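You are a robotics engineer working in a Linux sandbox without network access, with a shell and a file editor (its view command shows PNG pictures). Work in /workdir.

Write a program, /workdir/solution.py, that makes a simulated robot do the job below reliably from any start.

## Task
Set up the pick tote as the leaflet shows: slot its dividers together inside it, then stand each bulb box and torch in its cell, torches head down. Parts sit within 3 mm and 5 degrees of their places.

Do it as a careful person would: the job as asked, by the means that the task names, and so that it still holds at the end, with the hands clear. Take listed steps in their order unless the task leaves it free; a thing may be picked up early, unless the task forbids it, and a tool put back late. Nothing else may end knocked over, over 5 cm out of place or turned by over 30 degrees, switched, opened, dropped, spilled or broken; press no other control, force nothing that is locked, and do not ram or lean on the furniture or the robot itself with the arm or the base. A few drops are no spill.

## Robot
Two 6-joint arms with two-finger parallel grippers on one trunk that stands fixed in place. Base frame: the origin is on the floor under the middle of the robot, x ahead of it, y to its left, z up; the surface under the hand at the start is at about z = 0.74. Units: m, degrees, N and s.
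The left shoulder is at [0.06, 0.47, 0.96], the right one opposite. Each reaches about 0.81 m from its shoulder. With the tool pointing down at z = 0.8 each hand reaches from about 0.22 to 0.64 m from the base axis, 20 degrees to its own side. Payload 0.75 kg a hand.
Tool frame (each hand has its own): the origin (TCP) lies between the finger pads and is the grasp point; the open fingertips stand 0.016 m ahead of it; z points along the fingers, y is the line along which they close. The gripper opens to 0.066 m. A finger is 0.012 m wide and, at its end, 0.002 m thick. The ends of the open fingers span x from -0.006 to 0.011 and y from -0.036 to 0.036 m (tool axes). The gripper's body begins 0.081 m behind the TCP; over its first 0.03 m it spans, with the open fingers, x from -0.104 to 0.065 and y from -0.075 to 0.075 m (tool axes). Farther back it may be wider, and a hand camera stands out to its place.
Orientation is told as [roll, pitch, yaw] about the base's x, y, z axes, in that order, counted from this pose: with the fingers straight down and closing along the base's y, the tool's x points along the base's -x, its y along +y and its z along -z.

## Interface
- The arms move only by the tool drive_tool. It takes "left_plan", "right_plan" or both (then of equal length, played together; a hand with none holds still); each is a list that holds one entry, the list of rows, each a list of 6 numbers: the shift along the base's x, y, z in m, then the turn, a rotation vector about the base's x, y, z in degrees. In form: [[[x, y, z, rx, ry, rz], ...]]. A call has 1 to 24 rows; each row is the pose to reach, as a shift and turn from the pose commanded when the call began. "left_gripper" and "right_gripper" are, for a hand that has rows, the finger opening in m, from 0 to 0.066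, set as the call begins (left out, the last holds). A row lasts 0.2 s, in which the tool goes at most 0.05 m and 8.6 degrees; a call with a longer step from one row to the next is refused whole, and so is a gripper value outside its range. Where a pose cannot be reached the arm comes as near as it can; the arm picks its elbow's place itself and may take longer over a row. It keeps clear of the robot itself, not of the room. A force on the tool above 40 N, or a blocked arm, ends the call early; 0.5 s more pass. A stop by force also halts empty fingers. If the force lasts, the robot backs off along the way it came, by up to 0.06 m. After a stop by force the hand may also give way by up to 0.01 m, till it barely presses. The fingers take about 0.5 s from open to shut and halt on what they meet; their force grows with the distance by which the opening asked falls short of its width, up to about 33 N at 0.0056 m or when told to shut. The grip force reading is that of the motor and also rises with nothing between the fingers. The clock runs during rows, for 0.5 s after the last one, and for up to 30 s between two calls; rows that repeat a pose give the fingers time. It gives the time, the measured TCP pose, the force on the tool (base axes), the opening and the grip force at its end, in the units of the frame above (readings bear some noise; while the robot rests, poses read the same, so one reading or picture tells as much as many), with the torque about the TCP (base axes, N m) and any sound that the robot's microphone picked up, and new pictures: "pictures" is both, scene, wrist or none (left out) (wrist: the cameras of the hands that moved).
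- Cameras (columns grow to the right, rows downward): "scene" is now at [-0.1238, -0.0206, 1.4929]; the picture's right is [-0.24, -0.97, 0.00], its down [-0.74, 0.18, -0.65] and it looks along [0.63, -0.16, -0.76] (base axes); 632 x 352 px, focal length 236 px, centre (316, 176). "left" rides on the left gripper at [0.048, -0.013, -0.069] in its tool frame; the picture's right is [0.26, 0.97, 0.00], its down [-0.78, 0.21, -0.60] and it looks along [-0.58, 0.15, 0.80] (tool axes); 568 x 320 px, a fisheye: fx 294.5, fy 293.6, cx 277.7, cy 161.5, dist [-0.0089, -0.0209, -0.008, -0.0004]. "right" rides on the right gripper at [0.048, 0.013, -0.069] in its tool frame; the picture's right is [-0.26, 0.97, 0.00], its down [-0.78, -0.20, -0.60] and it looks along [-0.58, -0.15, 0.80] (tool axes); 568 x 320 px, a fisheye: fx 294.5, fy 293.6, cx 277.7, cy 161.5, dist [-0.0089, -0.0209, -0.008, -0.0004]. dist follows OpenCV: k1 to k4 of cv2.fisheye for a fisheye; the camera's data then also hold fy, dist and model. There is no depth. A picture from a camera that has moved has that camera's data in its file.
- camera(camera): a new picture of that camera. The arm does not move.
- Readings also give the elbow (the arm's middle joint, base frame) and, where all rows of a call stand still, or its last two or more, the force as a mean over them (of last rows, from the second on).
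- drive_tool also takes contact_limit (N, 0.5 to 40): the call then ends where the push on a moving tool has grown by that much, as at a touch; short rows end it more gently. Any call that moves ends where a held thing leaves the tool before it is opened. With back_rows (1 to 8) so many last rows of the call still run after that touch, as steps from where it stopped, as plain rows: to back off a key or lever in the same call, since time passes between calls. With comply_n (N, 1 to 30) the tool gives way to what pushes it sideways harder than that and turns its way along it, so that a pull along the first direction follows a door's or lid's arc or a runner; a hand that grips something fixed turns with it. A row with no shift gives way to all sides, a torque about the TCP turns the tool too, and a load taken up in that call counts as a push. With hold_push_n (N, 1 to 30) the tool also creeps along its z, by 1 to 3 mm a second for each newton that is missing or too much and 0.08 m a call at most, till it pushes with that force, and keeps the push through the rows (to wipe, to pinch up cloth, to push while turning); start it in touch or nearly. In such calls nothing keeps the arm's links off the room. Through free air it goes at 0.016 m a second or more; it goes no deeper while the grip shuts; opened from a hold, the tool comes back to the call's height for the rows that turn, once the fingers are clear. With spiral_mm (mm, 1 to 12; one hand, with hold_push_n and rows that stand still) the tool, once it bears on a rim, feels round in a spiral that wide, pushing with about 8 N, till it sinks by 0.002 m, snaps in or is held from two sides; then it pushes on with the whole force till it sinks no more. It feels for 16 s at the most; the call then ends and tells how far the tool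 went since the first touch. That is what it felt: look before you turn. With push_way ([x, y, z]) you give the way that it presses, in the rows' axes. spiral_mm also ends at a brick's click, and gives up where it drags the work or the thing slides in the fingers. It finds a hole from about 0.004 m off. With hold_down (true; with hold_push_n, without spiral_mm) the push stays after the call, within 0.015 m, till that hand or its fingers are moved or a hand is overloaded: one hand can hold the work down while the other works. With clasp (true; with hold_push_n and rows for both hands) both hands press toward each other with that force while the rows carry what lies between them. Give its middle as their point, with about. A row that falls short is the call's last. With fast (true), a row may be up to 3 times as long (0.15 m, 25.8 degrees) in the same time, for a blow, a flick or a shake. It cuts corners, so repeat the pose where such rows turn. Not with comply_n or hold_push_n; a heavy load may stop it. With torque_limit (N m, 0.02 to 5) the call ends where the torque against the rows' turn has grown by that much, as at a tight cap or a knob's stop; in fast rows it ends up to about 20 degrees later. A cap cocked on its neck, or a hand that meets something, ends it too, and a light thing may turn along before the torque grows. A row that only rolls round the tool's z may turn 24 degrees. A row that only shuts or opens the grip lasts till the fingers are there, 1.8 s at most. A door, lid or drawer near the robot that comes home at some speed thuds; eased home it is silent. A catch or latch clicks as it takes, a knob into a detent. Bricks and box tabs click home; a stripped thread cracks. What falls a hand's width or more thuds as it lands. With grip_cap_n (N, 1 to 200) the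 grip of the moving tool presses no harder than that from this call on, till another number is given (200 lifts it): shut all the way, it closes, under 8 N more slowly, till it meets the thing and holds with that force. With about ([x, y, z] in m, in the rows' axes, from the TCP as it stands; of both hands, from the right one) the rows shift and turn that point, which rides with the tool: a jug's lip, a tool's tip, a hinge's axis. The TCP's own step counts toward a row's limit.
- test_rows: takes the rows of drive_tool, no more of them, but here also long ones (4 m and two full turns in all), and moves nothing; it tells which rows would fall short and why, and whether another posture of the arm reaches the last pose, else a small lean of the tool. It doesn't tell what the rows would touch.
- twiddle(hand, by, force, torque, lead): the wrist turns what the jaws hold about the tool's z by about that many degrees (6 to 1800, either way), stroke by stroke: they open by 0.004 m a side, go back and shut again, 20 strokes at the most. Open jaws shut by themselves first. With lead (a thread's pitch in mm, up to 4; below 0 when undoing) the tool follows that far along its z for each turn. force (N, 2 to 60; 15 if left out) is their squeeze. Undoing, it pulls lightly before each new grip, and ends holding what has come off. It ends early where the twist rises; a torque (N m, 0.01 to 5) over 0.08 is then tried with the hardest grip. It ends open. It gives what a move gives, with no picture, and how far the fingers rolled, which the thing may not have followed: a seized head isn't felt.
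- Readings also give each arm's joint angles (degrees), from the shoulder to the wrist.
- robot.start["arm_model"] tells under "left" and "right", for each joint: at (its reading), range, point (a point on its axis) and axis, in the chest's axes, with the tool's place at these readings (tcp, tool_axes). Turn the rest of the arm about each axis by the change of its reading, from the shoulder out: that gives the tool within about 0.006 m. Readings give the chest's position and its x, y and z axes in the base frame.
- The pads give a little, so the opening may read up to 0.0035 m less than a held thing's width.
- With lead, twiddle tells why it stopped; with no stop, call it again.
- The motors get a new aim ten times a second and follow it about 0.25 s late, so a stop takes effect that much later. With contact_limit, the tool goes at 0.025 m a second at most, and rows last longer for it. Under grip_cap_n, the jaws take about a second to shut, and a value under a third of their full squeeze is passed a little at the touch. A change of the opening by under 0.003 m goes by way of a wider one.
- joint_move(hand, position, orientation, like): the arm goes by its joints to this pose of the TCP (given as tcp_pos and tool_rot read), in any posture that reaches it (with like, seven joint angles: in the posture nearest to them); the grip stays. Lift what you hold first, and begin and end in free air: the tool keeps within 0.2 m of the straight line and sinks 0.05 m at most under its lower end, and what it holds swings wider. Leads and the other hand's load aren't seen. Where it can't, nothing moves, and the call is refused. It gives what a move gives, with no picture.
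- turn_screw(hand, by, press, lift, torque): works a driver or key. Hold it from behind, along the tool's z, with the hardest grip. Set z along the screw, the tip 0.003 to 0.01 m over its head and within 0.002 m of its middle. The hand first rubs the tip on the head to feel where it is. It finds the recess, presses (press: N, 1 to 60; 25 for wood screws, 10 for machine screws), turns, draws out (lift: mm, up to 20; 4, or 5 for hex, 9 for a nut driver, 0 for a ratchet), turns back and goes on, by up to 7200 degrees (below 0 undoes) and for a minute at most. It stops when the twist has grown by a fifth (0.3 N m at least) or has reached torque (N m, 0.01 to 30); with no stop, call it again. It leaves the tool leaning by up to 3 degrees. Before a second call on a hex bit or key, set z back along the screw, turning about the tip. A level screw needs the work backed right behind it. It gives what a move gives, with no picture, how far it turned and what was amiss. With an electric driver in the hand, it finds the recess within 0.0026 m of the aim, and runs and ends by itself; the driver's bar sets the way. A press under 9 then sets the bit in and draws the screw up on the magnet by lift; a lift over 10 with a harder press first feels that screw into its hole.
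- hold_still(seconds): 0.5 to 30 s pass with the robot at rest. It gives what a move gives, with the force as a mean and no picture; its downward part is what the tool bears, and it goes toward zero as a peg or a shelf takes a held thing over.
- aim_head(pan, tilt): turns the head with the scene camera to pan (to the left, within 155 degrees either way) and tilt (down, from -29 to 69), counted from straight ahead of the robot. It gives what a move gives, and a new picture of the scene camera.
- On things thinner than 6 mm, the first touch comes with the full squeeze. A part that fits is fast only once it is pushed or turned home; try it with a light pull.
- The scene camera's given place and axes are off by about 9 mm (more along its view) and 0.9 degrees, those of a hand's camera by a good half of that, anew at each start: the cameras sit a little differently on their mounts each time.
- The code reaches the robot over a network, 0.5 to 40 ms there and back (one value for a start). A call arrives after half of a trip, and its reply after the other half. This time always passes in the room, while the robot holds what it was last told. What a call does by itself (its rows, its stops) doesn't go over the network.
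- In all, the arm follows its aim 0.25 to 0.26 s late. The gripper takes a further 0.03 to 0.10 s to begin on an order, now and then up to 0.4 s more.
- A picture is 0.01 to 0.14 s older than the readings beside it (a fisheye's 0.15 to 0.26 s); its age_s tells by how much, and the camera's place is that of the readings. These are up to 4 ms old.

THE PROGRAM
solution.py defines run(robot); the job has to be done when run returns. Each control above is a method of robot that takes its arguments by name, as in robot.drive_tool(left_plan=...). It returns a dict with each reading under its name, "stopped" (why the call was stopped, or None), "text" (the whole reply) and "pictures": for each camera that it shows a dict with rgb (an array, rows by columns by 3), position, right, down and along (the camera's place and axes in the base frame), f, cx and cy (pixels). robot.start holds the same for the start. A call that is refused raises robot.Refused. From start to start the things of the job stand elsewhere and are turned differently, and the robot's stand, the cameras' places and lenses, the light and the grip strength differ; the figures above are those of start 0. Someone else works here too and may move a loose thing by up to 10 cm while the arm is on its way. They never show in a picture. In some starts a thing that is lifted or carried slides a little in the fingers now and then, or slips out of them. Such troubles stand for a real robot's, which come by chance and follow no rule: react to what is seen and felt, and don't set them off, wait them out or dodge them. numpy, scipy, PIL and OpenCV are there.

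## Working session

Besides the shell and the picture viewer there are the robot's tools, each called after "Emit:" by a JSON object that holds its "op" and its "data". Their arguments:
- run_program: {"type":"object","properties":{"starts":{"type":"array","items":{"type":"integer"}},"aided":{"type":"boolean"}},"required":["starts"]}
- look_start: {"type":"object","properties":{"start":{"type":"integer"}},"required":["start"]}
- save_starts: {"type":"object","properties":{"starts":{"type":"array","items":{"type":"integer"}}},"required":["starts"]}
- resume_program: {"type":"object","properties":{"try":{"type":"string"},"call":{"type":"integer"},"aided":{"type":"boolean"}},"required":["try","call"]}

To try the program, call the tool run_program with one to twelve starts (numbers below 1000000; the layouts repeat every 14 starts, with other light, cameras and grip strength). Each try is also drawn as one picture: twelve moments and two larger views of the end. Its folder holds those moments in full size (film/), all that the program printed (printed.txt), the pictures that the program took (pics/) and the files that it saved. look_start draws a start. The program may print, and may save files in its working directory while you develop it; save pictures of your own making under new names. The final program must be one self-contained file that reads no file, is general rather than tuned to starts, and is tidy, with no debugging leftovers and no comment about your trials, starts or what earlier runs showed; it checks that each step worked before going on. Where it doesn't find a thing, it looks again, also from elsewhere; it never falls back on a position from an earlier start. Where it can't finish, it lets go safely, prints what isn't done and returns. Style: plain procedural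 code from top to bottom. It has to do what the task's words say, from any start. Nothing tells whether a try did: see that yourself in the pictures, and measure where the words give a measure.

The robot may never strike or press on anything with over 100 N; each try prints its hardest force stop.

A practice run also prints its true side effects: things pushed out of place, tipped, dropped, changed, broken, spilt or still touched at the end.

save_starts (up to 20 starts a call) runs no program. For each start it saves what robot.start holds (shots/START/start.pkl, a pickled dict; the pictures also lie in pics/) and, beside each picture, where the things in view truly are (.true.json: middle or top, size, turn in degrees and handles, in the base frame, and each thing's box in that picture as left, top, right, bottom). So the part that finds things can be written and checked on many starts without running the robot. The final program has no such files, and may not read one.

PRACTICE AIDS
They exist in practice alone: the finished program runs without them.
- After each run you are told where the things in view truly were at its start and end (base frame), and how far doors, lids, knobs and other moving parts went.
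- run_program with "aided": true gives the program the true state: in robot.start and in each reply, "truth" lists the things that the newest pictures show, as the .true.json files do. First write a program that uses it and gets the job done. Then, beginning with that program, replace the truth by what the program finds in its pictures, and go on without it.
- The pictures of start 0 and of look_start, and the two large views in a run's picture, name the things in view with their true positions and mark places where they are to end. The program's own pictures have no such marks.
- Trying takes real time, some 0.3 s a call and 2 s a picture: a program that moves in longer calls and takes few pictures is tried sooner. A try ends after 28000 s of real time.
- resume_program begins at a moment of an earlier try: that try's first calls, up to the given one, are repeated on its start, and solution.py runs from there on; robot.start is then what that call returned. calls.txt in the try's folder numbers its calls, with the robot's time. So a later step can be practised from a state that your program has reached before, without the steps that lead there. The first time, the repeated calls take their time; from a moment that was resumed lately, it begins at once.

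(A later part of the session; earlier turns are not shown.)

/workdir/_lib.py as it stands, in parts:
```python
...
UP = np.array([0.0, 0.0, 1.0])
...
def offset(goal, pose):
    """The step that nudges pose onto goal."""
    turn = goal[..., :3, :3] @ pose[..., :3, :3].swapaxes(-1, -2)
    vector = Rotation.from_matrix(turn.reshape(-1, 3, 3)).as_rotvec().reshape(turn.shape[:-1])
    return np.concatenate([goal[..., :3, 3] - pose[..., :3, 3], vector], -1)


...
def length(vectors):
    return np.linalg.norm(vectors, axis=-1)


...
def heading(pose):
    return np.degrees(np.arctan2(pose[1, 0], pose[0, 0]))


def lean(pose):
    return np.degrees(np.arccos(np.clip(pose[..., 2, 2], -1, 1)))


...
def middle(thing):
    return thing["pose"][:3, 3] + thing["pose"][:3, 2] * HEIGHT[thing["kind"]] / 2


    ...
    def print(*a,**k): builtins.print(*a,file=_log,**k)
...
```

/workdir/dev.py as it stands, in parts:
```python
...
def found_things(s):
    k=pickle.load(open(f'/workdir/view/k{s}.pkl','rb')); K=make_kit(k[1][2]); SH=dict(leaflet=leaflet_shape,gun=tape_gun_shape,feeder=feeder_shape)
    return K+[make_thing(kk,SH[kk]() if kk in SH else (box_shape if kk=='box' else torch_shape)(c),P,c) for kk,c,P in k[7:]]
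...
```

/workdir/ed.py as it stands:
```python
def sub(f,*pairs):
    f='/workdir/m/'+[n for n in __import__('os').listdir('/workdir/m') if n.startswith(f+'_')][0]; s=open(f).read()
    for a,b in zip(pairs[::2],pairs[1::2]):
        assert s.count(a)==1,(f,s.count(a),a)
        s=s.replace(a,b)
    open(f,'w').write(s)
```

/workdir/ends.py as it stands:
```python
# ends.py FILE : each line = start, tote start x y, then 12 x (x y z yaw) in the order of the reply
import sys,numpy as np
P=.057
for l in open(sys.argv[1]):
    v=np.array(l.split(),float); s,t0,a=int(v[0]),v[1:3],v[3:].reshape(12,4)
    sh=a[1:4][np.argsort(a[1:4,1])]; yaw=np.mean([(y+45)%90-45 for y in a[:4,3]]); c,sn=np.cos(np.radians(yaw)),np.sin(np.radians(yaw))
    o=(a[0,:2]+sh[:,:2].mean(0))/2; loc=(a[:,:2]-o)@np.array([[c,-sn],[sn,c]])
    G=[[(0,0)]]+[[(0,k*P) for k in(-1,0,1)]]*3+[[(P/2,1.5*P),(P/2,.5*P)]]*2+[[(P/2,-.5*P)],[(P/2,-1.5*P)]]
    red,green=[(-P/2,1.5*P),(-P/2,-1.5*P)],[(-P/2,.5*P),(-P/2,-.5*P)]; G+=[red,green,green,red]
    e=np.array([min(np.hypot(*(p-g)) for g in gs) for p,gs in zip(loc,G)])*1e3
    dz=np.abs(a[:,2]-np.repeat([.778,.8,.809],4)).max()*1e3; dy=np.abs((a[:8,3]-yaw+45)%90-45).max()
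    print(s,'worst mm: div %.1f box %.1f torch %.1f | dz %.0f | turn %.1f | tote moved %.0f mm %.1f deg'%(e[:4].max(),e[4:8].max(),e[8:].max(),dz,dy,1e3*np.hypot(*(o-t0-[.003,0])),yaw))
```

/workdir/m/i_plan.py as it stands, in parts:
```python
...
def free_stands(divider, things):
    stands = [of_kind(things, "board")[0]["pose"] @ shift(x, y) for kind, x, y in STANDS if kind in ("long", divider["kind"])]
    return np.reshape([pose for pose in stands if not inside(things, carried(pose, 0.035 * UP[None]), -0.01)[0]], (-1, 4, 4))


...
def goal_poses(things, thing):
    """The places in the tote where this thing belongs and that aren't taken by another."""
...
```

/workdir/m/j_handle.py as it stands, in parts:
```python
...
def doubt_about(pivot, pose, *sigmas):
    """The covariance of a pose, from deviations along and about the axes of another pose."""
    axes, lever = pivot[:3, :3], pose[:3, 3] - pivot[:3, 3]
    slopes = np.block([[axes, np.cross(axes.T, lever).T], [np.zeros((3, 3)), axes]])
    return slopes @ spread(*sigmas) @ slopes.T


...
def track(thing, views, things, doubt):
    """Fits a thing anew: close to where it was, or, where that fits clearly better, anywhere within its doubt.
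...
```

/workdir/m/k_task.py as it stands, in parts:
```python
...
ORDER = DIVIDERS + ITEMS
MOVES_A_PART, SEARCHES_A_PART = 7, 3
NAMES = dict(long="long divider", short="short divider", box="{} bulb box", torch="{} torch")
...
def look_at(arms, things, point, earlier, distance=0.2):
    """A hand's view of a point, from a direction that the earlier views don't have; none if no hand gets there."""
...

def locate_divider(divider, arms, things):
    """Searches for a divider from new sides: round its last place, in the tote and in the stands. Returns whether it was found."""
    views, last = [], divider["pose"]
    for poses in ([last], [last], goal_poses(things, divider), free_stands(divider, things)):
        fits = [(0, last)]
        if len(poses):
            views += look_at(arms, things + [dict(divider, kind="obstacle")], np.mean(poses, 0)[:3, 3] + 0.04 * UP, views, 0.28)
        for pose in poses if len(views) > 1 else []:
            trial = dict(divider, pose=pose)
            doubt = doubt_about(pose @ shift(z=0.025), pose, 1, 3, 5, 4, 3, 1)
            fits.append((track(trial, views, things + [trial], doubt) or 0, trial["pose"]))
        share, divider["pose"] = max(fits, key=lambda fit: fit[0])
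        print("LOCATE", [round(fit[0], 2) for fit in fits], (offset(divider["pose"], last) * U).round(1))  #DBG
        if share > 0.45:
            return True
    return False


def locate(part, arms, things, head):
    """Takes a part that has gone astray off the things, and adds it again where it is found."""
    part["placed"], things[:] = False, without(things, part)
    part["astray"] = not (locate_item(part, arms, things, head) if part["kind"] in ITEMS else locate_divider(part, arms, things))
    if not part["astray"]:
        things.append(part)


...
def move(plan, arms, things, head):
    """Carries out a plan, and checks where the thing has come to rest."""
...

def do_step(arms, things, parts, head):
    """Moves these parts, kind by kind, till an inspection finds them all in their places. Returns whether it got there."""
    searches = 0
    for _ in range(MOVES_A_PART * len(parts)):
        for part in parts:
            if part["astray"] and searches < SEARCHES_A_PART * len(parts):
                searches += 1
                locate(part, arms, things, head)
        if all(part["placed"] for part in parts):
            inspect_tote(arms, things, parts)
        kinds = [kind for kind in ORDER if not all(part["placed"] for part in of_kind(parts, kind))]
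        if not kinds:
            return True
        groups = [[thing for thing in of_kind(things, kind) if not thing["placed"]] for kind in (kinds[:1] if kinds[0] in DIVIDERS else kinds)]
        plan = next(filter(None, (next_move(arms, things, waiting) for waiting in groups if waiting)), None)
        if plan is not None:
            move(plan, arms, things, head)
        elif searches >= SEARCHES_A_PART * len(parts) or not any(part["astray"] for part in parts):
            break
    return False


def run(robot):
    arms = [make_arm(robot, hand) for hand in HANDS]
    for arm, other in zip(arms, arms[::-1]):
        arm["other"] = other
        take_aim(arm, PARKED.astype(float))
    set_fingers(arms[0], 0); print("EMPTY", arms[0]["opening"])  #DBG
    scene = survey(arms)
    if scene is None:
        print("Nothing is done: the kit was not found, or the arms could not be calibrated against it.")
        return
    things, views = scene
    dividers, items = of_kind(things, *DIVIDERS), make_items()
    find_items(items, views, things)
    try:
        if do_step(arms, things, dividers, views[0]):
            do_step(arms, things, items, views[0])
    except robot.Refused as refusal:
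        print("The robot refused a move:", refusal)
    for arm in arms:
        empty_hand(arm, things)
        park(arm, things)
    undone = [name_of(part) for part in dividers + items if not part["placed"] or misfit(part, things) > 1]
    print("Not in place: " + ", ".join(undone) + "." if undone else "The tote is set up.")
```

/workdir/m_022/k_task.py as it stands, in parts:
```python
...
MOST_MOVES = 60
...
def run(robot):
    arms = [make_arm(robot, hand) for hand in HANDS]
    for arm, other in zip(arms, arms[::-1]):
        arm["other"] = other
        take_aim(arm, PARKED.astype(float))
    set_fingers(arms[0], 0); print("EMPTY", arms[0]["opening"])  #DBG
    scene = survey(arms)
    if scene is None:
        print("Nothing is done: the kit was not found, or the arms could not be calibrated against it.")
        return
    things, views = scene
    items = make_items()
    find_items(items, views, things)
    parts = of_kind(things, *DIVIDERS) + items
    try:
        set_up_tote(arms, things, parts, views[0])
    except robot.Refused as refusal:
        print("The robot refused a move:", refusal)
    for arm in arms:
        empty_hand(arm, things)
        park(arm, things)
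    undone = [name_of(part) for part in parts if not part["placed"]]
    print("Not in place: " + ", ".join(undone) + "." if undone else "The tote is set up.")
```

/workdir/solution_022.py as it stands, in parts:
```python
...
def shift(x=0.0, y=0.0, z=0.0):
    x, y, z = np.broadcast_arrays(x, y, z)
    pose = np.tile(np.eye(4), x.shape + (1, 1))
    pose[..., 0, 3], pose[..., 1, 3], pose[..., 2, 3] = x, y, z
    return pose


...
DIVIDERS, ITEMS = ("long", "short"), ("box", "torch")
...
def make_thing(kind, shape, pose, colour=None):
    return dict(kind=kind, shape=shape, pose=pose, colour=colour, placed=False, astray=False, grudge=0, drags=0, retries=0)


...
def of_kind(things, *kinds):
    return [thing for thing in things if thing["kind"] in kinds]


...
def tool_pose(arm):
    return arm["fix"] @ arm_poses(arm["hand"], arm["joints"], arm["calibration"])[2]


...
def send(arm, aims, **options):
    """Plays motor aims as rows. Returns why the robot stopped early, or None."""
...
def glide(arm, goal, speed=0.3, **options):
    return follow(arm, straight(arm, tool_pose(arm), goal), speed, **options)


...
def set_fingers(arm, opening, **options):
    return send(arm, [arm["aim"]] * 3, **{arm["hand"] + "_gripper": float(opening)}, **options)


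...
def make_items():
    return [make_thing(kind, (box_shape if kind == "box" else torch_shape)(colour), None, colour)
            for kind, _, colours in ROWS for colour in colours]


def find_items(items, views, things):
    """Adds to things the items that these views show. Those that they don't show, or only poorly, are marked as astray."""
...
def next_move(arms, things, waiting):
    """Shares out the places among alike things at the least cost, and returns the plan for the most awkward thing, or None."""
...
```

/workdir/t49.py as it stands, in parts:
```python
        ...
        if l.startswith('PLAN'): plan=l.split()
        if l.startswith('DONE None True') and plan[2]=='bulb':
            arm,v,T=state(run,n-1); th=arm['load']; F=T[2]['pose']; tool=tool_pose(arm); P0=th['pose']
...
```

```bash
cd /workdir && python3 - <<'E'
from ed import sub
s=open('m/k_task.py').read()
a=s.index('def do_step'); b=s.index('def run(')
s=s[:a]+'''def is_sought(part):
    return part["astray"] and part["misses"] < MOST_MISSES


def set_up_tote(arms, things, parts, head):
    """Puts in the dividers, then the boxes and torches. Each of the two steps ends when an inspection finds it done."""
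    steps = [of_kind(parts, *DIVIDERS), of_kind(parts, *ITEMS)]
    for _ in range(MOST_MOVES):
        for part in filter(is_sought, parts):
            locate(part, arms, things, head)
        if all(part["placed"] for part in steps[0]):
            inspect_tote(arms, things, steps[0])
            steps = steps[1:] if all(part["placed"] for part in steps[0]) else steps
            if not steps:
                return
            continue
        kinds = [kind for kind in ORDER if not all(part["placed"] for part in of_kind(steps[0], kind))]
        groups = [[thing for thing in of_kind(things, kind) if not thing["placed"]] for kind in (kinds[:1] if kinds[0] in DIVIDERS else kinds)]
        plan = next(filter(None, (next_move(arms, things, waiting) for waiting in groups if waiting)), None)
        if plan is not None:
            move(plan, arms, things, head)
        elif not any(map(is_sought, parts)):
            return


'''+s[b:]
open('m/k_task.py','w').write(s)
sub('k','MOVES_A_PART, SEARCHES_A_PART = 7, 3','MOST_MOVES, MOST_MISSES = 70, 5',
'''    dividers, items = of_kind(things, *DIVIDERS), make_items()
    find_items(items, views, things)
    try:
        if do_step(arms, things, dividers, views[0]):
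            do_step(arms, things, items, views[0])
''','''    items = make_items()
    find_items(items, views, things)
    parts = of_kind(things, *DIVIDERS) + items
    try:
        set_up_tote(arms, things, parts, views[0])
''','in dividers + items if','in parts if',
'''    if not part["astray"]:
        things.append(part)
''','''    part["misses"] += part["astray"]
    if not part["astray"]:
        things.append(part)
''')
sub('b','grudge=0, drags=0, retries=0)','grudge=0, drags=0, retries=0, misses=0)')
E
cat > x4.py <<'E'
# development only: dividers only
_set_up=set_up_tote; _inspect=inspect_tote
class _Done(Exception): pass
def inspect_tote(arms,things,parts):
    _inspect(arms,things,parts)
    if all(p['placed'] for p in parts): raise _Done
def set_up_tote(*a):
    try: _set_up(*a)
    except _Done: pass
E
cat x4.py > x6.py; cat >> x6.py <<'E'
# forced troubles with dividers: false alarms, false losses, real slips in the slots
_luck=np.random.default_rng(); _find=find_again; _misfit=misfit; _n=dict(lost=0,off=0,slip=0); _thread=thread_in
def find_again(thing,views,things):
    ok=_find(thing,views,things)
    if thing['kind'] in DIVIDERS and _n['lost']<2 and _luck.random()<0.09: _n['lost']+=1; print('FORCED LOSS'); return False
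    if thing['kind'] in DIVIDERS and thing['placed'] and _n['off']<2 and _luck.random()<0.25:
        _n['off']+=1; print('FORCED ALARM'); thing['pose']=shift(z=0.003)@thing['pose']
    return ok
def thread_in(arm,base,place):
    r=_thread(arm,base,place)
    if r is None and _n['slip']<1 and _luck.random()<0.3:
        _n['slip']+=1; print('FORCED SLIP'); send(arm,[arm['aim']]*4,**{arm['hand']+'_gripper':0.012}); glide(arm,shift(z=0.0)@tool_pose(arm)); set_fingers(arm,0)
    return r
E
python3 build.py final && python3 lint.py && python3 build.py x6.py; cat dev.py
```

```text
unused globals ['run']
dups set()
longest [(153, 1800), (143, 2119), (143, 943), (142, 1306), (139, 1608), (139, 1525), (138, 1626), (138, 1499)]
import build,pickle,json,time,sys,os
open('/workdir/_lib.py','w').write(build.source())
from _lib import *
import _lib as L
np.set_printoptions(precision=2,suppress=True,linewidth=190)
def grid(ims,cols,out='view/a.png'):
    h=max(i.shape[0] for i in ims);w=max(i.shape[1] for i in ims)
    ims=[cv2.copyMakeBorder(i,0,h-i.shape[0],0,w-i.shape[1],0) for i in ims]
    while len(ims)%cols: ims.append(np.zeros_like(ims[0]))
    cv2.imwrite(out,np.vstack([np.hstack(ims[i:i+cols]) for i in range(0,len(ims),cols)]))
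CALS=pickle.load(open('/workdir/cal.pkl','rb'))
def oldcal(s,h):
    x=CALS[s,h]; return np.r_[x[:6],x[24:30],x[6:9]/1000,np.radians(x[9:12]),x[30:33]/1000,np.radians(x[33:35]),0,x[35:37]/1000]
def oldview(s,h,r):
    v=make_view(r['pictures'][h]); v['joints']=joints_for(h,read_tool(h,r)); v['pose']=camera_pose(h,v['joints'],oldcal(s,h)); v['hand']=h; v['w']=r[h+'_grip_width']
    mask_fingers(v,camera_mount(h,oldcal(s,h)),v['w']); return v
def truth(s): return json.load(open(f'/workdir/shots/{s%14}/pics/000_scene.true.json'))['things']
NAMES={'candle bulb box':('box','blue'),'oven bulb box':('box','orange'),'fridge bulb box':('box','purple'),'red pocket torch':('torch','red'),'green pocket torch':('torch','green')}
def true_kit(s):
    b=[t for t in truth(s) if t['name']=='tote kit board'][0]['centre']; B=shift(b[0],b[1],BOARD_Z)
    return [make_thing('table',table_shape(),B),make_thing('board',board_shape(),B),make_thing('tote',tote_shape(),B@shift(TOTE_AHEAD))]+[make_thing(k,long_shape() if k=='long' else short_shape(),B@shift(x,y)) for k,x,y in STANDS]
def true_items(s):
    out=[]
    for t in truth(s):
        if t['name'] in NAMES:
            k,c=NAMES[t['name']]; P=shift(*t['centre'])@spin('z',t['yaw'])@shift(z=-HEIGHT[k]/2)
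            out.append(dict(make_thing(k,(box_shape if k=='box' else torch_shape)(c),P,c),tilt=t['tilt'],centre=np.array(t['centre']),yaw=t['yaw']))
    return out
import glob,io,contextlib
def survey(s):
    log=pickle.load(open(sorted(glob.glob(f'/workdir/runs/01[12]_start{s}/log.pkl'))[-1],'rb'))
    K=make_kit(log['kit']); sv=log['sv']; sv['image']=sv['image'].astype(np.float32); classify(sv,neutral_colour(board_colour(sv,K))); V=[sv]
    for h in HANDS:
        for v in log[h]['views']: v['image']=v['image'].astype(np.float32); classify(v,log[h]['neutral']); V.append(v)
    return log,K,V
def compare(s,K,items):
    M=true_kit(s)[1]['pose']@inverse(K[1]['pose']); out=[]
    for t in true_items(s):
        c=[(length(carried(M,middle(i)[None])[0]-t['centre']),i) for i in items if i['colour']==t['colour'] and i['pose'] is not None]
        if not c: out.append(t['colour']+' MISSING'); continue
        d,i=min(c,key=lambda a:a[0]); dy=((heading(M@i['pose'])-t['yaw']+45)%90-45) if t['kind']=='box' and t['tilt']<3 else 0
        out.append('%s %.0fmm t%d/%d y%d f%.1f'%(t['colour'][:3],d*1e3,t['tilt'],lean(i['pose']),dy,i.get('fit',0)))
    return out
def found_things(s):
    k=pickle.load(open(f'/workdir/view/k{s}.pkl','rb')); K=make_kit(k[1][2]); SH=dict(leaflet=leaflet_shape,gun=tape_gun_shape,feeder=feeder_shape)
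    return K+[make_thing(kk,SH[kk]() if kk in SH else (box_shape if kk=='box' else torch_shape)(c),P,c) for kk,c,P in k[7:]]
_SH={}
def shape_of(k,c):
    if (k,c) not in _SH:
        _SH[k,c]=(box_shape if k=='box' else torch_shape)(c) if k in('box','torch') else dict(table=table_shape,board=board_shape,tote=tote_shape,long=long_shape,short=short_shape,leaflet=leaflet_shape,gun=tape_gun_shape,feeder=feeder_shape)[k]()
    return _SH[k,c]
def state(run,n):
    r,s=run.split('_'); fs=sorted(glob.glob('/workdir/runs/%03d_start%s/st/*.pkl'%(int(r),s))); d=pickle.load(open(fs[n-1 if n>0 else n],'rb'))
    things=[dict(t,drags=0,retries=0,shape=shape_of(t['kind'],t['colour'])) for t in d['things']]; arm=d['arm']; arm['load']=things[d['load'][0]] if d['load'] else None
    v=d['view']; v['image']=v['image'].astype(np.float32); classify(v,arm['neutral']); v['sides']=[dict(x,image=x['image'].astype(np.float32)) for x in d.get('sides',[])]; return arm,v,things
def nstates(run):
    r,s=run.split('_'); return len(glob.glob('/workdir/runs/%03d_start%s/st/*.pkl'%(int(r),s)))
def servo_log(run):
    out=[]
    with open(run+'/servo.pkl','rb') as f:
        while f.peek(): out.append(pickle.load(f))
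    return out
```

Emit:
{"op": "run_program", "data": {"starts": [93,95,96,97,98,99,100,101], "aided": true}}

```text
start 93: the program ran to its end; ended at 532 s after 321 calls; force stops 0; side effects: none; picture: runs/023_start93/film.png
truly, at the start (base frame, m): long divider middle [0.293, -0.13, 0.774], turned -90.0 degrees; short divider middle [0.333, 0.075, 0.774], turned -90.0 degrees; short divider middle [0.408, 0.075, 0.774], turned -90.0 degrees; short divider middle [0.483, 0.075, 0.774], turned -90.0 degrees; candle bulb box middle [0.6, -0.555, 0.761], turned 145.0 degrees; candle bulb box middle [0.29, 0.142, 0.796], turned -74.0 degrees; oven bulb box middle [0.384, 0.187, 0.796], turned 178.0 degrees; fridge bulb box middle [0.627, -0.444, 0.761], turned -15.0 degrees; red pocket torch middle [0.401, -0.357, 0.805], turned 91.0 degrees; green pocket torch middle [0.566, -0.192, 0.796], turned 39.0 degrees; green pocket torch middle [0.277, -0.474, 0.805], turned -130.0 degrees; red pocket torch middle [0.576, -0.352, 0.796], turned -66.0 degrees; pick tote middle [0.416, -0.13, 0.777], turned -90.0 degrees; tote kit board middle [0.393, -0.13, 0.751], turned -90.0 degrees; shipping label middle [0.493, 0.415, 0.815], turned -90.0 degrees; label feeder middle [0.519, 0.415, 0.777], turned -90.0 degrees
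truly, at the end (base frame, m): long divider middle [0.418, -0.129, 0.778], turned -90.0 degrees; short divider middle [0.419, -0.072, 0.778], turned 180.0 degrees; short divider middle [0.418, -0.129, 0.778], turned -180.0 degrees; short divider middle [0.418, -0.186, 0.778], turned 180.0 degrees; candle bulb box middle [0.6, -0.555, 0.761], turned 145.0 degrees; candle bulb box middle [0.29, 0.142, 0.796], turned -74.0 degrees; oven bulb box middle [0.384, 0.187, 0.796], turned 178.0 degrees; fridge bulb box middle [0.627, -0.444, 0.761], turned -15.0 degrees; red pocket torch middle [0.401, -0.357, 0.805], turned 91.0 degrees; green pocket torch middle [0.566, -0.192, 0.796], turned 39.0 degrees; green pocket torch middle [0.277, -0.474, 0.805], turned -130.0 degrees; red pocket torch middle [0.576, -0.352, 0.796], turned -66.0 degrees; shipping label middle [0.493, 0.415, 0.815], turned -90.0 degrees; label feeder middle [0.519, 0.415, 0.777], turned -90.0 degrees

start 95: the program ran to its end; ended at 663 s after 398 calls; force stops 0; side effects: none; picture: runs/023_start95/film.png
truly, at the start (base frame, m): long divider middle [0.293, -0.03, 0.774], turned -90.0 degrees; short divider middle [0.333, 0.175, 0.774], turned -90.0 degrees; short divider middle [0.408, 0.175, 0.774], turned -90.0 degrees; short divider middle [0.483, 0.175, 0.774], turned -90.0 degrees; candle bulb box middle [0.423, -0.388, 0.796], turned -94.0 degrees; candle bulb box middle [0.531, 0.133, 0.796], turned -50.0 degrees; oven bulb box middle [0.586, 0.049, 0.784], turned -1.0 degrees; fridge bulb box middle [0.593, -0.085, 0.79], turned -68.0 degrees; red pocket torch middle [0.413, -0.247, 0.805], turned 165.0 degrees; green pocket torch middle [0.489,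 -0.407, 0.805], turned 160.0 degrees; green pocket torch middle [0.58, -0.211, 0.796], turned 20.0 degrees; red pocket torch middle [0.298, -0.406, 0.805], turned -66.0 degrees; pick tote middle [0.415, -0.03, 0.777], turned -90.0 degrees; tote kit board middle [0.393, -0.03, 0.751], turned -90.0 degrees; tote leaflet middle [0.708, 0.101, 0.873], turned -92.0 degrees; blue tape gun middle [0.582, -0.566, 0.769], turned 2.0 degrees
truly, at the end (base frame, m): long divider middle [0.418, -0.03, 0.778], turned 90.0 degrees; short divider middle [0.419, -0.086, 0.778], turned -180.0 degrees; short divider middle [0.419, 0.027, 0.778], turned -180.0 degrees; short divider middle [0.419, -0.029, 0.778], turned 0.0 degrees; candle bulb box middle [0.423, -0.388, 0.796], turned -94.0 degrees; candle bulb box middle [0.531, 0.133, 0.796], turned -50.0 degrees; oven bulb box middle [0.586, 0.049, 0.784], turned -1.0 degrees; fridge bulb box middle [0.593, -0.085, 0.79], turned -68.0 degrees; red pocket torch middle [0.413, -0.247, 0.805], turned 165.0 degrees; green pocket torch middle [0.489, -0.407, 0.805], turned 160.0 degrees; green pocket torch middle [0.58, -0.211, 0.796], turned 20.0 degrees; red pocket torch middle [0.298, -0.406, 0.805], turned -66.0 degrees; shipping label middle [0.493, 0.515, 0.815], turned -90.0 degrees; label feeder middle [0.519, 0.515, 0.777], turned -90.0 degrees

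start 96: the program ran to its end; ended at 513 s after 308 calls; force stops 0; side effects: none; picture: runs/023_start96/film.png
truly, at the start (base frame, m): long divider middle [0.393, 0.07, 0.774], turned -90.0 degrees; short divider middle [0.433, 0.275, 0.774], turned -90.0 degrees; short divider middle [0.508, 0.275, 0.774], turned -90.0 degrees; short divider middle [0.583, 0.275, 0.774], turned -90.0 degrees; candle bulb box middle [0.633, -0.087, 0.796], turned 99.0 degrees; candle bulb box middle [0.583, 0.372, 0.796], turned -1.0 degrees; oven bulb box middle [0.67, 0.17, 0.787], turned 3.0 degrees; fridge bulb box middle [0.674, 0.032, 0.791], turned -59.0 degrees; red pocket torch middle [0.5, -0.236, 0.805], turned 108.0 degrees; green pocket torch middle [0.371, -0.101, 0.805], turned 103.0 degrees; green pocket torch middle [0.619, -0.196, 0.805], turned -101.0 degrees; red pocket torch middle [0.431, -0.436, 0.757], turned 171.0 degrees; pick tote middle [0.515, 0.07, 0.777], turned -90.0 degrees; tote kit board middle [0.493, 0.07, 0.751], turned -90.0 degrees
truly, at the end (base frame, m): long divider middle [0.518, 0.071, 0.778], turned -90.0 degrees; short divider middle [0.518, 0.014, 0.778], turned 0.0 degrees; short divider middle [0.518, 0.071, 0.778], turned 0.0 degrees; short divider middle [0.517, 0.128, 0.778], turned 0.0 degrees; candle bulb box middle [0.633, -0.087, 0.796], turned 99.0 degrees; candle bulb box middle [0.583, 0.372, 0.796], turned -1.0 degrees; oven bulb box middle [0.67, 0.17, 0.787], turned 3.0 degrees; fridge bulb box middle [0.674, 0.032, 0.791], turned -59.0 degrees; red pocket torch middle [0.5, -0.236, 0.805], turned 108.0 degrees; green pocket torch middle [0.371, -0.101, 0.805], turned 103.0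 degrees; green pocket torch middle [0.619, -0.196, 0.805], turned -101.0 degrees; red pocket torch middle [0.431, -0.436, 0.757], turned 171.0 degrees; shipping label middle [0.593, 0.615, 0.815], turned -90.0 degrees

start 97: the program ran to its end; ended at 522 s after 310 calls; force stops 0; side effects: none; picture: runs/023_start97/film.png
truly, at the start (base frame, m): long divider middle [0.343, -0.08, 0.774], turned -90.0 degrees; short divider middle [0.383, 0.125, 0.774], turned -90.0 degrees; short divider middle [0.458, 0.125, 0.774], turned -90.0 degrees; short divider middle [0.533, 0.125, 0.774], turned -90.0 degrees; candle bulb box middle [0.394, -0.364, 0.796], turned -170.0 degrees; candle bulb box middle [0.317, 0.175, 0.796], turned -45.0 degrees; oven bulb box middle [0.661, 0.159, 0.761], turned 59.0 degrees; fridge bulb box middle [0.352, -0.458, 0.796], turned -59.0 degrees; red pocket torch middle [0.576, -0.082, 0.805], turned -94.0 degrees; green pocket torch middle [0.628, -0.208, 0.796], turned 8.0 degrees; green pocket torch middle [0.31, -0.392, 0.805], turned -84.0 degrees; red pocket torch middle [0.612, -0.356, 0.796], turned 96.0 degrees; pick tote middle [0.465, -0.08, 0.777], turned -90.0 degrees; tote kit board middle [0.443, -0.08, 0.751], turned -90.0 degrees; shipping label middle [0.543, 0.465, 0.815], turned -90.0 degrees
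truly, at the end (base frame, m): long divider middle [0.468, -0.081, 0.778], turned 90.0 degrees; short divider middle [0.468, -0.081, 0.778], turned 180.0 degrees; short divider middle [0.468, -0.024, 0.778], turned 0.0 degrees; short divider middle [0.468, -0.138, 0.778], turned -180.0 degrees; candle bulb box middle [0.394, -0.364, 0.796], turned -170.0 degrees; candle bulb box middle [0.317, 0.175, 0.796], turned -45.0 degrees; oven bulb box middle [0.661, 0.159, 0.761], turned 59.0 degrees; fridge bulb box middle [0.352, -0.458, 0.796], turned -60.0 degrees; red pocket torch middle [0.576, -0.082, 0.805], turned -94.0 degrees; green pocket torch middle [0.628, -0.208, 0.796], turned 8.0 degrees; green pocket torch middle [0.31, -0.392, 0.805], turned -84.0 degrees; red pocket torch middle [0.612, -0.356, 0.796], turned 96.0 degrees; shipping label middle [0.543, 0.465, 0.815], turned -90.0 degrees; label feeder middle [0.569, 0.465, 0.777], turned -90.0 degrees

start 98: the program ran to its end; ended at 661 s after 389 calls; force stops 0; side effects: none; picture: runs/023_start98/film.png
truly, at the start (base frame, m): long divider middle [0.343, -0.08, 0.774], turned -90.0 degrees; short divider middle [0.383, 0.125, 0.774], turned -90.0 degrees; short divider middle [0.458, 0.125, 0.774], turned -90.0 degrees; short divider middle [0.533, 0.125, 0.774], turned -90.0 degrees; candle bulb box middle [0.379, -0.261, 0.796], turned 159.0 degrees; candle bulb box middle [0.32, 0.166, 0.796], turned -107.0 degrees; oven bulb box middle [0.385, 0.263, 0.796], turned -165.0 degrees; fridge bulb box middle [0.618, -0.317, 0.792], turned -123.0 degrees; red pocket torch middle [0.491, -0.394, 0.805], turned 166.0 degrees; green pocket torch middle [0.455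, -0.326, 0.805], turned -179.0 degrees; green pocket torch middle [0.397, -0.579, 0.757], turned 155.0 degrees; red pocket torch middle [0.569, -0.191, 0.805], turned -176.0 degrees; pick tote middle [0.465, -0.08, 0.777], turned -90.0 degrees; tote kit board middle [0.443, -0.08, 0.751], turned -90.0 degrees; shipping label middle [0.543, 0.465, 0.815], turned -90.0 degrees
truly, at the end (base frame, m): long divider middle [0.469, -0.08, 0.778], turned -90.0 degrees; short divider middle [0.469, -0.08, 0.778], turned 180.0 degrees; short divider middle [0.469, -0.137, 0.778], turned 180.0 degrees; short divider middle [0.469, -0.023, 0.778], turned 0.0 degrees; candle bulb box middle [0.379, -0.261, 0.796], turned 159.0 degrees; candle bulb box middle [0.32, 0.166, 0.796], turned -107.0 degrees; oven bulb box middle [0.385, 0.263, 0.796], turned -165.0 degrees; fridge bulb box middle [0.618, -0.317, 0.792], turned -123.0 degrees; red pocket torch middle [0.491, -0.394, 0.805], turned 166.0 degrees; green pocket torch middle [0.455, -0.326, 0.805], turned -179.0 degrees; green pocket torch middle [0.397, -0.579, 0.757], turned 155.0 degrees; red pocket torch middle [0.569, -0.191, 0.805], turned -176.0 degrees; shipping label middle [0.543, 0.465, 0.815], turned -90.0 degrees; label feeder middle [0.569, 0.465, 0.777], turned -90.0 degrees

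start 99: the program ran to its end; ended at 650 s after 381 calls; force stops 0; side effects: none; picture: runs/023_start99/film.png
truly, at the start (base frame, m): long divider middle [0.293, -0.08, 0.774], turned -90.0 degrees; short divider middle [0.333, 0.125, 0.774], turned -90.0 degrees; short divider middle [0.408, 0.125, 0.774], turned -90.0 degrees; short divider middle [0.483, 0.125, 0.774], turned -90.0 degrees; candle bulb box middle [0.375, -0.336, 0.796], turned 129.0 degrees; candle bulb box middle [0.323, 0.26, 0.796], turned 6.0 degrees; oven bulb box middle [0.483, 0.302, 0.796], turned 69.0 degrees; fridge bulb box middle [0.42, -0.424, 0.796], turned -48.0 degrees; red pocket torch middle [0.345, -0.451, 0.805], turned 39.0 degrees; green pocket torch middle [0.497, -0.312, 0.805], turned -85.0 degrees; green pocket torch middle [0.608, -0.13, 0.772], turned -101.0 degrees; red pocket torch middle [0.523, -0.463, 0.805], turned -147.0 degrees; pick tote middle [0.416, -0.08, 0.777], turned -90.0 degrees; tote kit board middle [0.393, -0.08, 0.751], turned -90.0 degrees; shipping label middle [0.493, 0.465, 0.815], turned -90.0 degrees
truly, at the end (base frame, m): long divider middle [0.418, -0.08, 0.778], turned 90.0 degrees; short divider middle [0.418, -0.08, 0.778], turned 180.0 degrees; short divider middle [0.418, -0.137, 0.778], turned 180.0 degrees; short divider middle [0.418, -0.023, 0.778], turned 0.0 degrees; candle bulb box middle [0.375, -0.336, 0.796], turned 129.0 degrees; candle bulb box middle [0.323, 0.26, 0.796], turned 6.0 degrees; oven bulb box middle [0.483, 0.302, 0.796], turned 69.0 degrees; fridge bulb box middle [0.42, -0.424, 0.796], turned -48.0 degrees; red pocket torch middle [0.345, -0.451, 0.805], turned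 39.0 degrees; green pocket torch middle [0.497, -0.312, 0.805], turned -85.0 degrees; green pocket torch middle [0.608, -0.13, 0.772], turned -101.0 degrees; red pocket torch middle [0.523, -0.463, 0.805], turned -147.0 degrees; shipping label middle [0.493, 0.465, 0.815], turned -90.0 degrees; label feeder middle [0.519, 0.465, 0.777], turned -90.0 degrees

start 100: the program ran to its end; ended at 525 s after 300 calls; force stops 0; side effects: none; picture: runs/023_start100/film.png
truly, at the start (base frame, m): long divider middle [0.343, 0.02, 0.774], turned -90.0 degrees; short divider middle [0.383, 0.225, 0.774], turned -90.0 degrees; short divider middle [0.458, 0.225, 0.774], turned -90.0 degrees; short divider middle [0.533, 0.225, 0.774], turned -90.0 degrees; candle bulb box middle [0.464, -0.467, 0.761], turned 98.0 degrees; candle bulb box middle [0.466, 0.491, 0.761], turned -50.0 degrees; oven bulb box middle [0.324, 0.314, 0.796], turned 2.0 degrees; fridge bulb box middle [0.453, -0.284, 0.796], turned 155.0 degrees; red pocket torch middle [0.303, -0.279, 0.805], turned 180.0 degrees; green pocket torch middle [0.383, -0.292, 0.805], turned -21.0 degrees; green pocket torch middle [0.617, -0.266, 0.796], turned 102.0 degrees; red pocket torch middle [0.626, -0.123, 0.796], turned 93.0 degrees; pick tote middle [0.465, 0.02, 0.777], turned -90.0 degrees; tote kit board middle [0.443, 0.02, 0.751], turned -90.0 degrees
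truly, at the end (base frame, m): long divider middle [0.468, 0.021, 0.778], turned -90.0 degrees; short divider middle [0.468, 0.078, 0.778], turned 0.0 degrees; short divider middle [0.468, 0.021, 0.778], turned 0.0 degrees; short divider middle [0.468, -0.036, 0.778], turned 0.0 degrees; candle bulb box middle [0.464, -0.467, 0.761], turned 98.0 degrees; candle bulb box middle [0.466, 0.491, 0.761], turned -50.0 degrees; oven bulb box middle [0.324, 0.314, 0.796], turned 2.0 degrees; fridge bulb box middle [0.453, -0.284, 0.796], turned 155.0 degrees; red pocket torch middle [0.303, -0.279, 0.805], turned 180.0 degrees; green pocket torch middle [0.383, -0.292, 0.805], turned -21.0 degrees; green pocket torch middle [0.617, -0.266, 0.796], turned 102.0 degrees; red pocket torch middle [0.626, -0.123, 0.796], turned 93.0 degrees; shipping label middle [0.543, 0.565, 0.815], turned -90.0 degrees

start 101: the program ran to its end; ended at 654 s after 386 calls; force stops 0; side effects: none; picture: runs/023_start101/film.png
truly, at the start (base frame, m): long divider middle [0.343, -0.03, 0.774], turned -90.0 degrees; short divider middle [0.383, 0.175, 0.774], turned -90.0 degrees; short divider middle [0.458, 0.175, 0.774], turned -90.0 degrees; short divider middle [0.533, 0.175, 0.774], turned -90.0 degrees; candle bulb box middle [0.49, -0.247, 0.796], turned -95.0 degrees; candle bulb box middle [0.63, 0.101, 0.787], turned 147.0 degrees; oven bulb box middle [0.507, 0.331, 0.796], turned 50.0 degrees; fridge bulb box middle [0.635, -0.13, 0.767], turned 85.0 degrees; red pocket torch middle [0.38, -0.304, 0.805], turned -121.0 degrees; green pocket torch middle [0.697, -0.33, 0.757], turned 83.0 degrees; green pocket torch middle [0.404, -0.396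, 0.805], turned -59.0 degrees; red pocket torch middle [0.476, -0.524, 0.757], turned -178.0 degrees; pick tote middle [0.465, -0.03, 0.777], turned -90.0 degrees; tote kit board middle [0.443, -0.03, 0.751], turned -90.0 degrees; shipping label middle [0.543, 0.515, 0.815], turned -90.0 degrees
truly, at the end (base frame, m): long divider middle [0.469, -0.031, 0.778], turned -90.0 degrees; short divider middle [0.47, -0.031, 0.778], turned 0.0 degrees; short divider middle [0.469, 0.025, 0.778], turned 0.0 degrees; short divider middle [0.47, -0.088, 0.778], turned -180.0 degrees; candle bulb box middle [0.49, -0.247, 0.796], turned -95.0 degrees; candle bulb box middle [0.63, 0.101, 0.787], turned 147.0 degrees; oven bulb box middle [0.507, 0.331, 0.796], turned 50.0 degrees; fridge bulb box middle [0.636, -0.13, 0.766], turned 85.0 degrees; red pocket torch middle [0.38, -0.304, 0.805], turned -121.0 degrees; green pocket torch middle [0.697, -0.33, 0.757], turned 83.0 degrees; green pocket torch middle [0.404, -0.396, 0.805], turned -59.0 degrees; red pocket torch middle [0.476, -0.524, 0.757], turned -178.0 degrees; shipping label middle [0.543, 0.515, 0.815], turned -90.0 degrees; label feeder middle [0.569, 0.515, 0.777], turned -90.0 degrees
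```

```bash
cd /workdir; for d in runs/023_*; do echo "== $d"; grep -h "FORCED\|^LOCATE\|^DONE\|^CHECK\|^Not\|^The" $d/dbg.txt | sed 's/short divider/sd/; s/long divider/ld/; s/misfit //; s/DONE None True/ok/; s/CHECK .. False/c/; s/Not in place: blue.*//' | tr '\n' '|' | cut -c1-1100; echo; done
```

```text
== runs/023_start100
ok 0.10|ok 0.16|FORCED SLIP|DONE it slipped out False 9.00|The sd: it slipped out.|LOCATE [0] [0. 0. 0. 0. 0. 0.]|LOCATE [0, 0.71] [  1.3  -1.1 -37.9   0.2  -0.2   0. ]|ok 0.02|FORCED ALARM|ok 1.01|The sd: it is off the middle of its place.|ok 0.02|c 0.24|c 0.02|c 0.03|c 0.16||

== runs/023_start101
FORCED LOSS|DONE it is not where it was False 9.00|The ld: it is not where it was.|LOCATE [0] [0. 0. 0. 0. 0. 0.]|LOCATE [0, 0.86] [ 0.1  0.1 -0.3  0.  -0.2  0. ]|ok 0.08|FORCED LOSS|DONE it is not where it was False 9.00|The sd: it is not where it was.|LOCATE [0] [0. 0. 0. 0. 0. 0.]|LOCATE [0, 0.73] [ 0.   0.1  0.8  0.1 -0.1 -0. ]|DONE None False 9.00|ok 0.06|ok 0.14|ok 0.10|c 0.08|c 0.04|FORCED ALARM|c 1.09|c 0.09|ok 0.03|c 0.35|c 0.04|FORCED ALARM|c 1.02|c 0.08|ok 0.02|c 0.37|c 0.06|c 0.04|c 0.08||

== runs/023_start93
FORCED ALARM|ok 1.02|The ld: it is off the middle of its place.|ok 0.18|FORCED ALARM|ok 1.01|The sd: it is off the middle of its place.|ok 0.14|ok 0.15|FORCED LOSS|DONE it is not where it was False 1.06|The sd: it is not where it was.|LOCATE [0] [0. 0. 0. 0. 0. 0.]|LOCATE [0, 0.94] [ 0.1 -0.3 -2.6 -0.1 -0.4 -0. ]|ok 0.02|c 0.18|c 0.17|c 0.12|c 0.03||

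== runs/023_start95
ok 0.06|FORCED SLIP|DONE it slipped out False 9.00|The sd: it slipped out.|LOCATE [0] [0. 0. 0. 0. 0. 0.]|LOCATE [0, 0.48] [-0.8 -2.6  8.  -8.9  2.2 -0.9]|ok 0.02|DONE the fingers missed it False 9.00|The sd: the fingers missed it.|LOCATE [0] [0. 0. 0. 0. 0. 0.]|LOCATE [0, 0.35] [ 0.3  0.3  2.9  0.3 -1.9  0.8]|LOCATE [0, 0.06, 0.91] [   0.7    0.1  -45.9   -2.7   -5.1 -179.4]|FORCED LOSS|DONE it is not where it was False 9.00|The sd: it is not where it was.|LOCATE [0] [0. 0. 0. 0. 0. 0.]|LOCATE [0, 0.95] [ 0.   0.1 -0.3  0.1 -0.  -0. ]|ok 0.14|ok 0.01|c 0.06|c 0.01|FORCED ALARM|c 1.06|c 0.02|ok 0.03|c 0.26|c 0.01|c 0.04|FORCED ALARM|c 1.00|ok 0.02|c 0.21|c 0.03|c 0.05|c 0.04||

== runs/023_start96
FORCED SLIP|DONE it slipped out False 9.00|The ld: it slipped out.|LOCATE [0] [0. 0. 0. 0. 0. 0.]|LOCATE [0, 0.83] [ -0.4  -0.8 -36.2  -0.4  -2.9  -0. ]|FORCED ALARM|ok 1.01|The ld: it is off the middle of its place.|FORCED ALARM|ok 1.01|ok 0.24|FORCED LOSS|DONE it is not where it was False 9.00|The sd: it is not where it was.|LOCATE [0] [0. 0. 0. 0. 0. 0.]|LOCATE [0, 0.93] [ 0.   0.1  0.5 -0.1 -0.   0. ]|ok 0.03|ok 0.02|c 0.26|c 0.33|c 0.04|c 0.02||

== runs/023_start97
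ok 0.04|DONE None False 9.00|ok 0.17|ok 0.02|ok 0.02|c 0.36|c 0.16|c 0.03|c 0.15||

== runs/023_start98
FORCED ALARM|ok 1.00|The ld: it is off the middle of its place.|ok 0.04|DONE None False 9.00|FORCED ALARM|ok 1.01|The sd: it is off the middle of its place.|ok 0.10|ok 0.02|FORCED SLIP|DONE it slipped out False 9.00|The sd: it slipped out.|LOCATE [0] [0. 0. 0. 0. 0. 0.]|LOCATE [0, 0.49] [-0.6  1.3  9.8 -4.7 -0.7 -0.2]|DONE the fingers missed it False 9.00|The sd: the fingers missed it.|LOCATE [0] [0. 0. 0. 0. 0. 0.]|LOCATE [0, 0.4] [ 0.1 -0.2 -0.3 -0.4 -0.  -0. ]|LOCATE [0, 0.84] [  2.   -0.6 -48.5  -0.8   0.9 179.9]|ok 0.03|c 0.36|c 0.02|c 0.05|c 0.09||

== runs/023_start99
FORCED LOSS|DONE it is not where it was False 9.00|The ld: it is not where it was.|LOCATE [0] [0. 0. 0. 0. 0. 0.]|LOCATE [0, 0.89] [-0.1 -0.   0.3 -0.1  0.1  0.1]|ok 0.05|FORCED SLIP|DONE it slipped out False 9.00|The sd: it slipped out.|LOCATE [0] [0. 0. 0. 0. 0. 0.]|LOCATE [0, 0.54] [ 0.1  0.6 10.9  2.4  0.5 -0. ]|ok 0.10|ok 0.12|DONE the fingers missed it False 9.00|The sd: the fingers missed it.|LOCATE [0] [0. 0. 0. 0. 0. 0.]|LOCATE [0, 0.5] [-0.6 -0.6  0.1 -4.  -0.2 -0.2]|DONE the fingers missed it False 9.00|The sd: the fingers missed it.|LOCATE [0] [0. 0. 0. 0. 0. 0.]|LOCATE [0, 0.57] [-1.1  2.6  2.6  6.   0.3  0.3]|DONE the fingers missed it False 9.00|The sd: the fingers missed it.|LOCATE [0] [0. 0. 0. 0. 0. 0.]|LOCATE [0, 0.41] [ 0.5  0.4 -1.   4.5  0.3  0.1]|LOCATE [0, 0.82] [  -0.7   -0.3  -51.6    0.2  -10.1 -179.6]|ok 0.03|c 0.05|c 0.09|c 0.19|c 0.10||
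```

```bash
cd /workdir && python3 - <<'E'
s=open('m/k_task.py').read()
a=s.index('def locate_divider'); b=s.index('def locate(')
s=s[:a]+'''def locate_divider(divider, arms, things):
    """Searches for a divider in the slots and the stands, nearest first, each from two sides. Returns whether it was found."""
    places = [*goal_poses(things, divider), *free_stands(divider, things)]
    for place in sorted(places, key=lambda place: length(place[:3, 3] - divider["pose"][:3, 3])):
        if any(length(place[:3, 3] - other["pose"][:3, 3]) < 0.02 for other in of_kind(things, divider["kind"])):
            continue
        trial, views = dict(divider, pose=place), []
        for _ in range(2):
            views += look_at(arms, things + [dict(trial, kind="obstacle")], middle(trial) + 0.015 * UP, views, 0.28)
        share = views and track(trial, views, things + [trial], doubt_about(place @ shift(z=0.025), place, 1, 3, 6, 4, 2, 1))
        print("LOCATE", share, (offset(trial["pose"], place) * U).round(1))  #DBG
        if share and share > 0.5:
            divider["pose"] = trial["pose"]
            return True
    return False


'''+s[b:]
open('m/k_task.py','w').write(s)
E
python3 build.py final && python3 lint.py && python3 - <<'E'
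from dev import *
for s in (14,15,16,17,18,20,21,22,23,24,25):
    K=found_things(s); B=K[1]['pose'][:3,3]
    print(s%14,'board',B[:2].round(2),' '.join('%s(%.2f,%.2f,%d)'%(t['kind'][0],*(t['pose'][:2,3]-B[:2]),heading(t['pose'])) for t in of_kind(K,'leaflet','gun','feeder')),'|',' '.join('%s(%.2f,%.2f,%d)'%(t['kind'][0],*(middle(t)[:2]-B[:2]),lean(t['pose'])) for t in of_kind(K,*ITEMS)))
E
```

```text
unused globals ['run']
dups set()
longest [(153, 1800), (143, 2118), (143, 943), (142, 1306), (139, 1608), (139, 1525), (138, 1626), (138, 1499)]
0 board [ 0.45 -0.07] l(0.25,0.01,-8) g(0.23,-0.52,3) f(0.12,0.55,0) | b(-0.06,-0.18,0) b(-0.13,0.24,0) b(-0.06,0.34,0) b(0.18,-0.24,17) t(0.13,-0.11,0) t(0.01,-0.25,0) t(-0.04,-0.50,93) t(0.05,-0.32,0)
1 board [ 0.4  -0.09] l(0.26,-0.03,6) g(0.21,-0.52,1) f(0.14,0.54,-1) | b(-0.02,-0.26,0) b(-0.06,0.34,0) b(0.10,0.38,0) b(0.02,-0.35,0) t(-0.06,-0.37,0) t(0.10,-0.23,0) t(0.21,-0.06,77) t(0.12,-0.39,0)
2 board [0.44 0.03] l(0.25,-0.01,3) g(0.22,-0.52,0) f(0.13,0.55,-1) | b(0.03,0.47,89) b(0.01,-0.49,88) b(-0.12,0.30,0) b(0.01,-0.30,0) t(0.18,-0.15,0) t(-0.07,-0.31,0) t(0.17,-0.29,0) t(-0.15,-0.30,0)
3 board [ 0.44 -0.01] l(0.26,0.06,-5) g(0.23,-0.52,2) f(0.12,0.55,0) | b(0.05,-0.22,0) b(0.18,0.13,0) b(0.06,0.36,0) b(0.19,-0.10,82) t(-0.06,-0.28,0) t(-0.03,-0.37,0) t(0.26,-0.30,94) t(0.04,-0.50,90)
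4 board [ 0.44 -0.03] l(0.25,0.06,3) g(0.22,-0.53,0) f(0.13,0.54,0) | b(-0.04,0.32,0) b(0.09,-0.35,0) b(0.19,0.10,90) b(0.11,-0.28,0) t(0.02,-0.33,0) t(0.14,-0.01,0) t(-0.01,-0.46,0) t(0.19,-0.13,0)
6 board [ 0.45 -0.19] l(0.24,-0.03,9) g(0.22,-0.52,1) f(0.12,0.55,-1) | b(-0.13,-0.18,0) b(0.21,0.23,89) b(-0.05,0.36,0) b(-0.01,-0.45,0) t(0.07,-0.38,0) t(0.09,-0.29,0) t(0.13,-0.08,0) t(0.25,-0.34,94)
7 board [ 0.41 -0.14] l(0.26,-0.09,0) g(0.23,-0.52,4) f(0.12,0.55,0) | b(-0.10,0.37,0) b(0.20,-0.05,89) b(-0.01,0.48,89) b(-0.10,-0.30,0) t(0.20,-0.34,0) t(-0.06,-0.21,0) t(0.21,0.01,76) t(0.12,-0.49,93)
8 board [ 0.45 -0.04] l(0.27,-0.09,11) g(0.23,-0.52,1) f(0.12,0.55,0) | b(-0.11,-0.33,0) b(0.17,0.36,19) b(0.08,0.37,0) b(-0.01,-0.17,0) t(0.14,-0.08,0) t(0.09,-0.19,0) t(0.17,-0.18,0) t(0.25,-0.37,93)
9 board [ 0.39 -0.13] l(0.26,-0.06,-6) g(0.22,-0.52,0) f(0.14,0.54,-9) | b(-0.10,0.27,0) b(0.20,-0.43,89) b(-0.00,0.32,0) b(0.23,-0.32,89) t(0.00,-0.23,0) t(-0.12,-0.34,0) t(0.17,-0.07,0) t(0.18,-0.23,0)
10 board [0.42 0.03] l(0.26,0.02,6) g(0.22,-0.52,1) f(0.14,0.55,-1) | b(0.13,0.08,0) b(-0.13,0.16,0) b(-0.12,0.29,0) b(-0.02,-0.17,0) t(-0.09,-0.26,0) t(0.18,-0.10,0) t(0.25,-0.37,95) t(0.05,-0.19,0)
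11 board [ 0.4  -0.03] l(0.23,0.13,-2) g(0.21,-0.53,0) f(0.13,0.55,-2) | b(0.14,0.16,0) b(0.02,-0.36,0) b(0.19,0.08,56) b(0.20,-0.06,40) t(0.02,-0.22,0) t(0.09,-0.38,0) t(0.18,-0.19,0) t(-0.10,-0.37,0)
```

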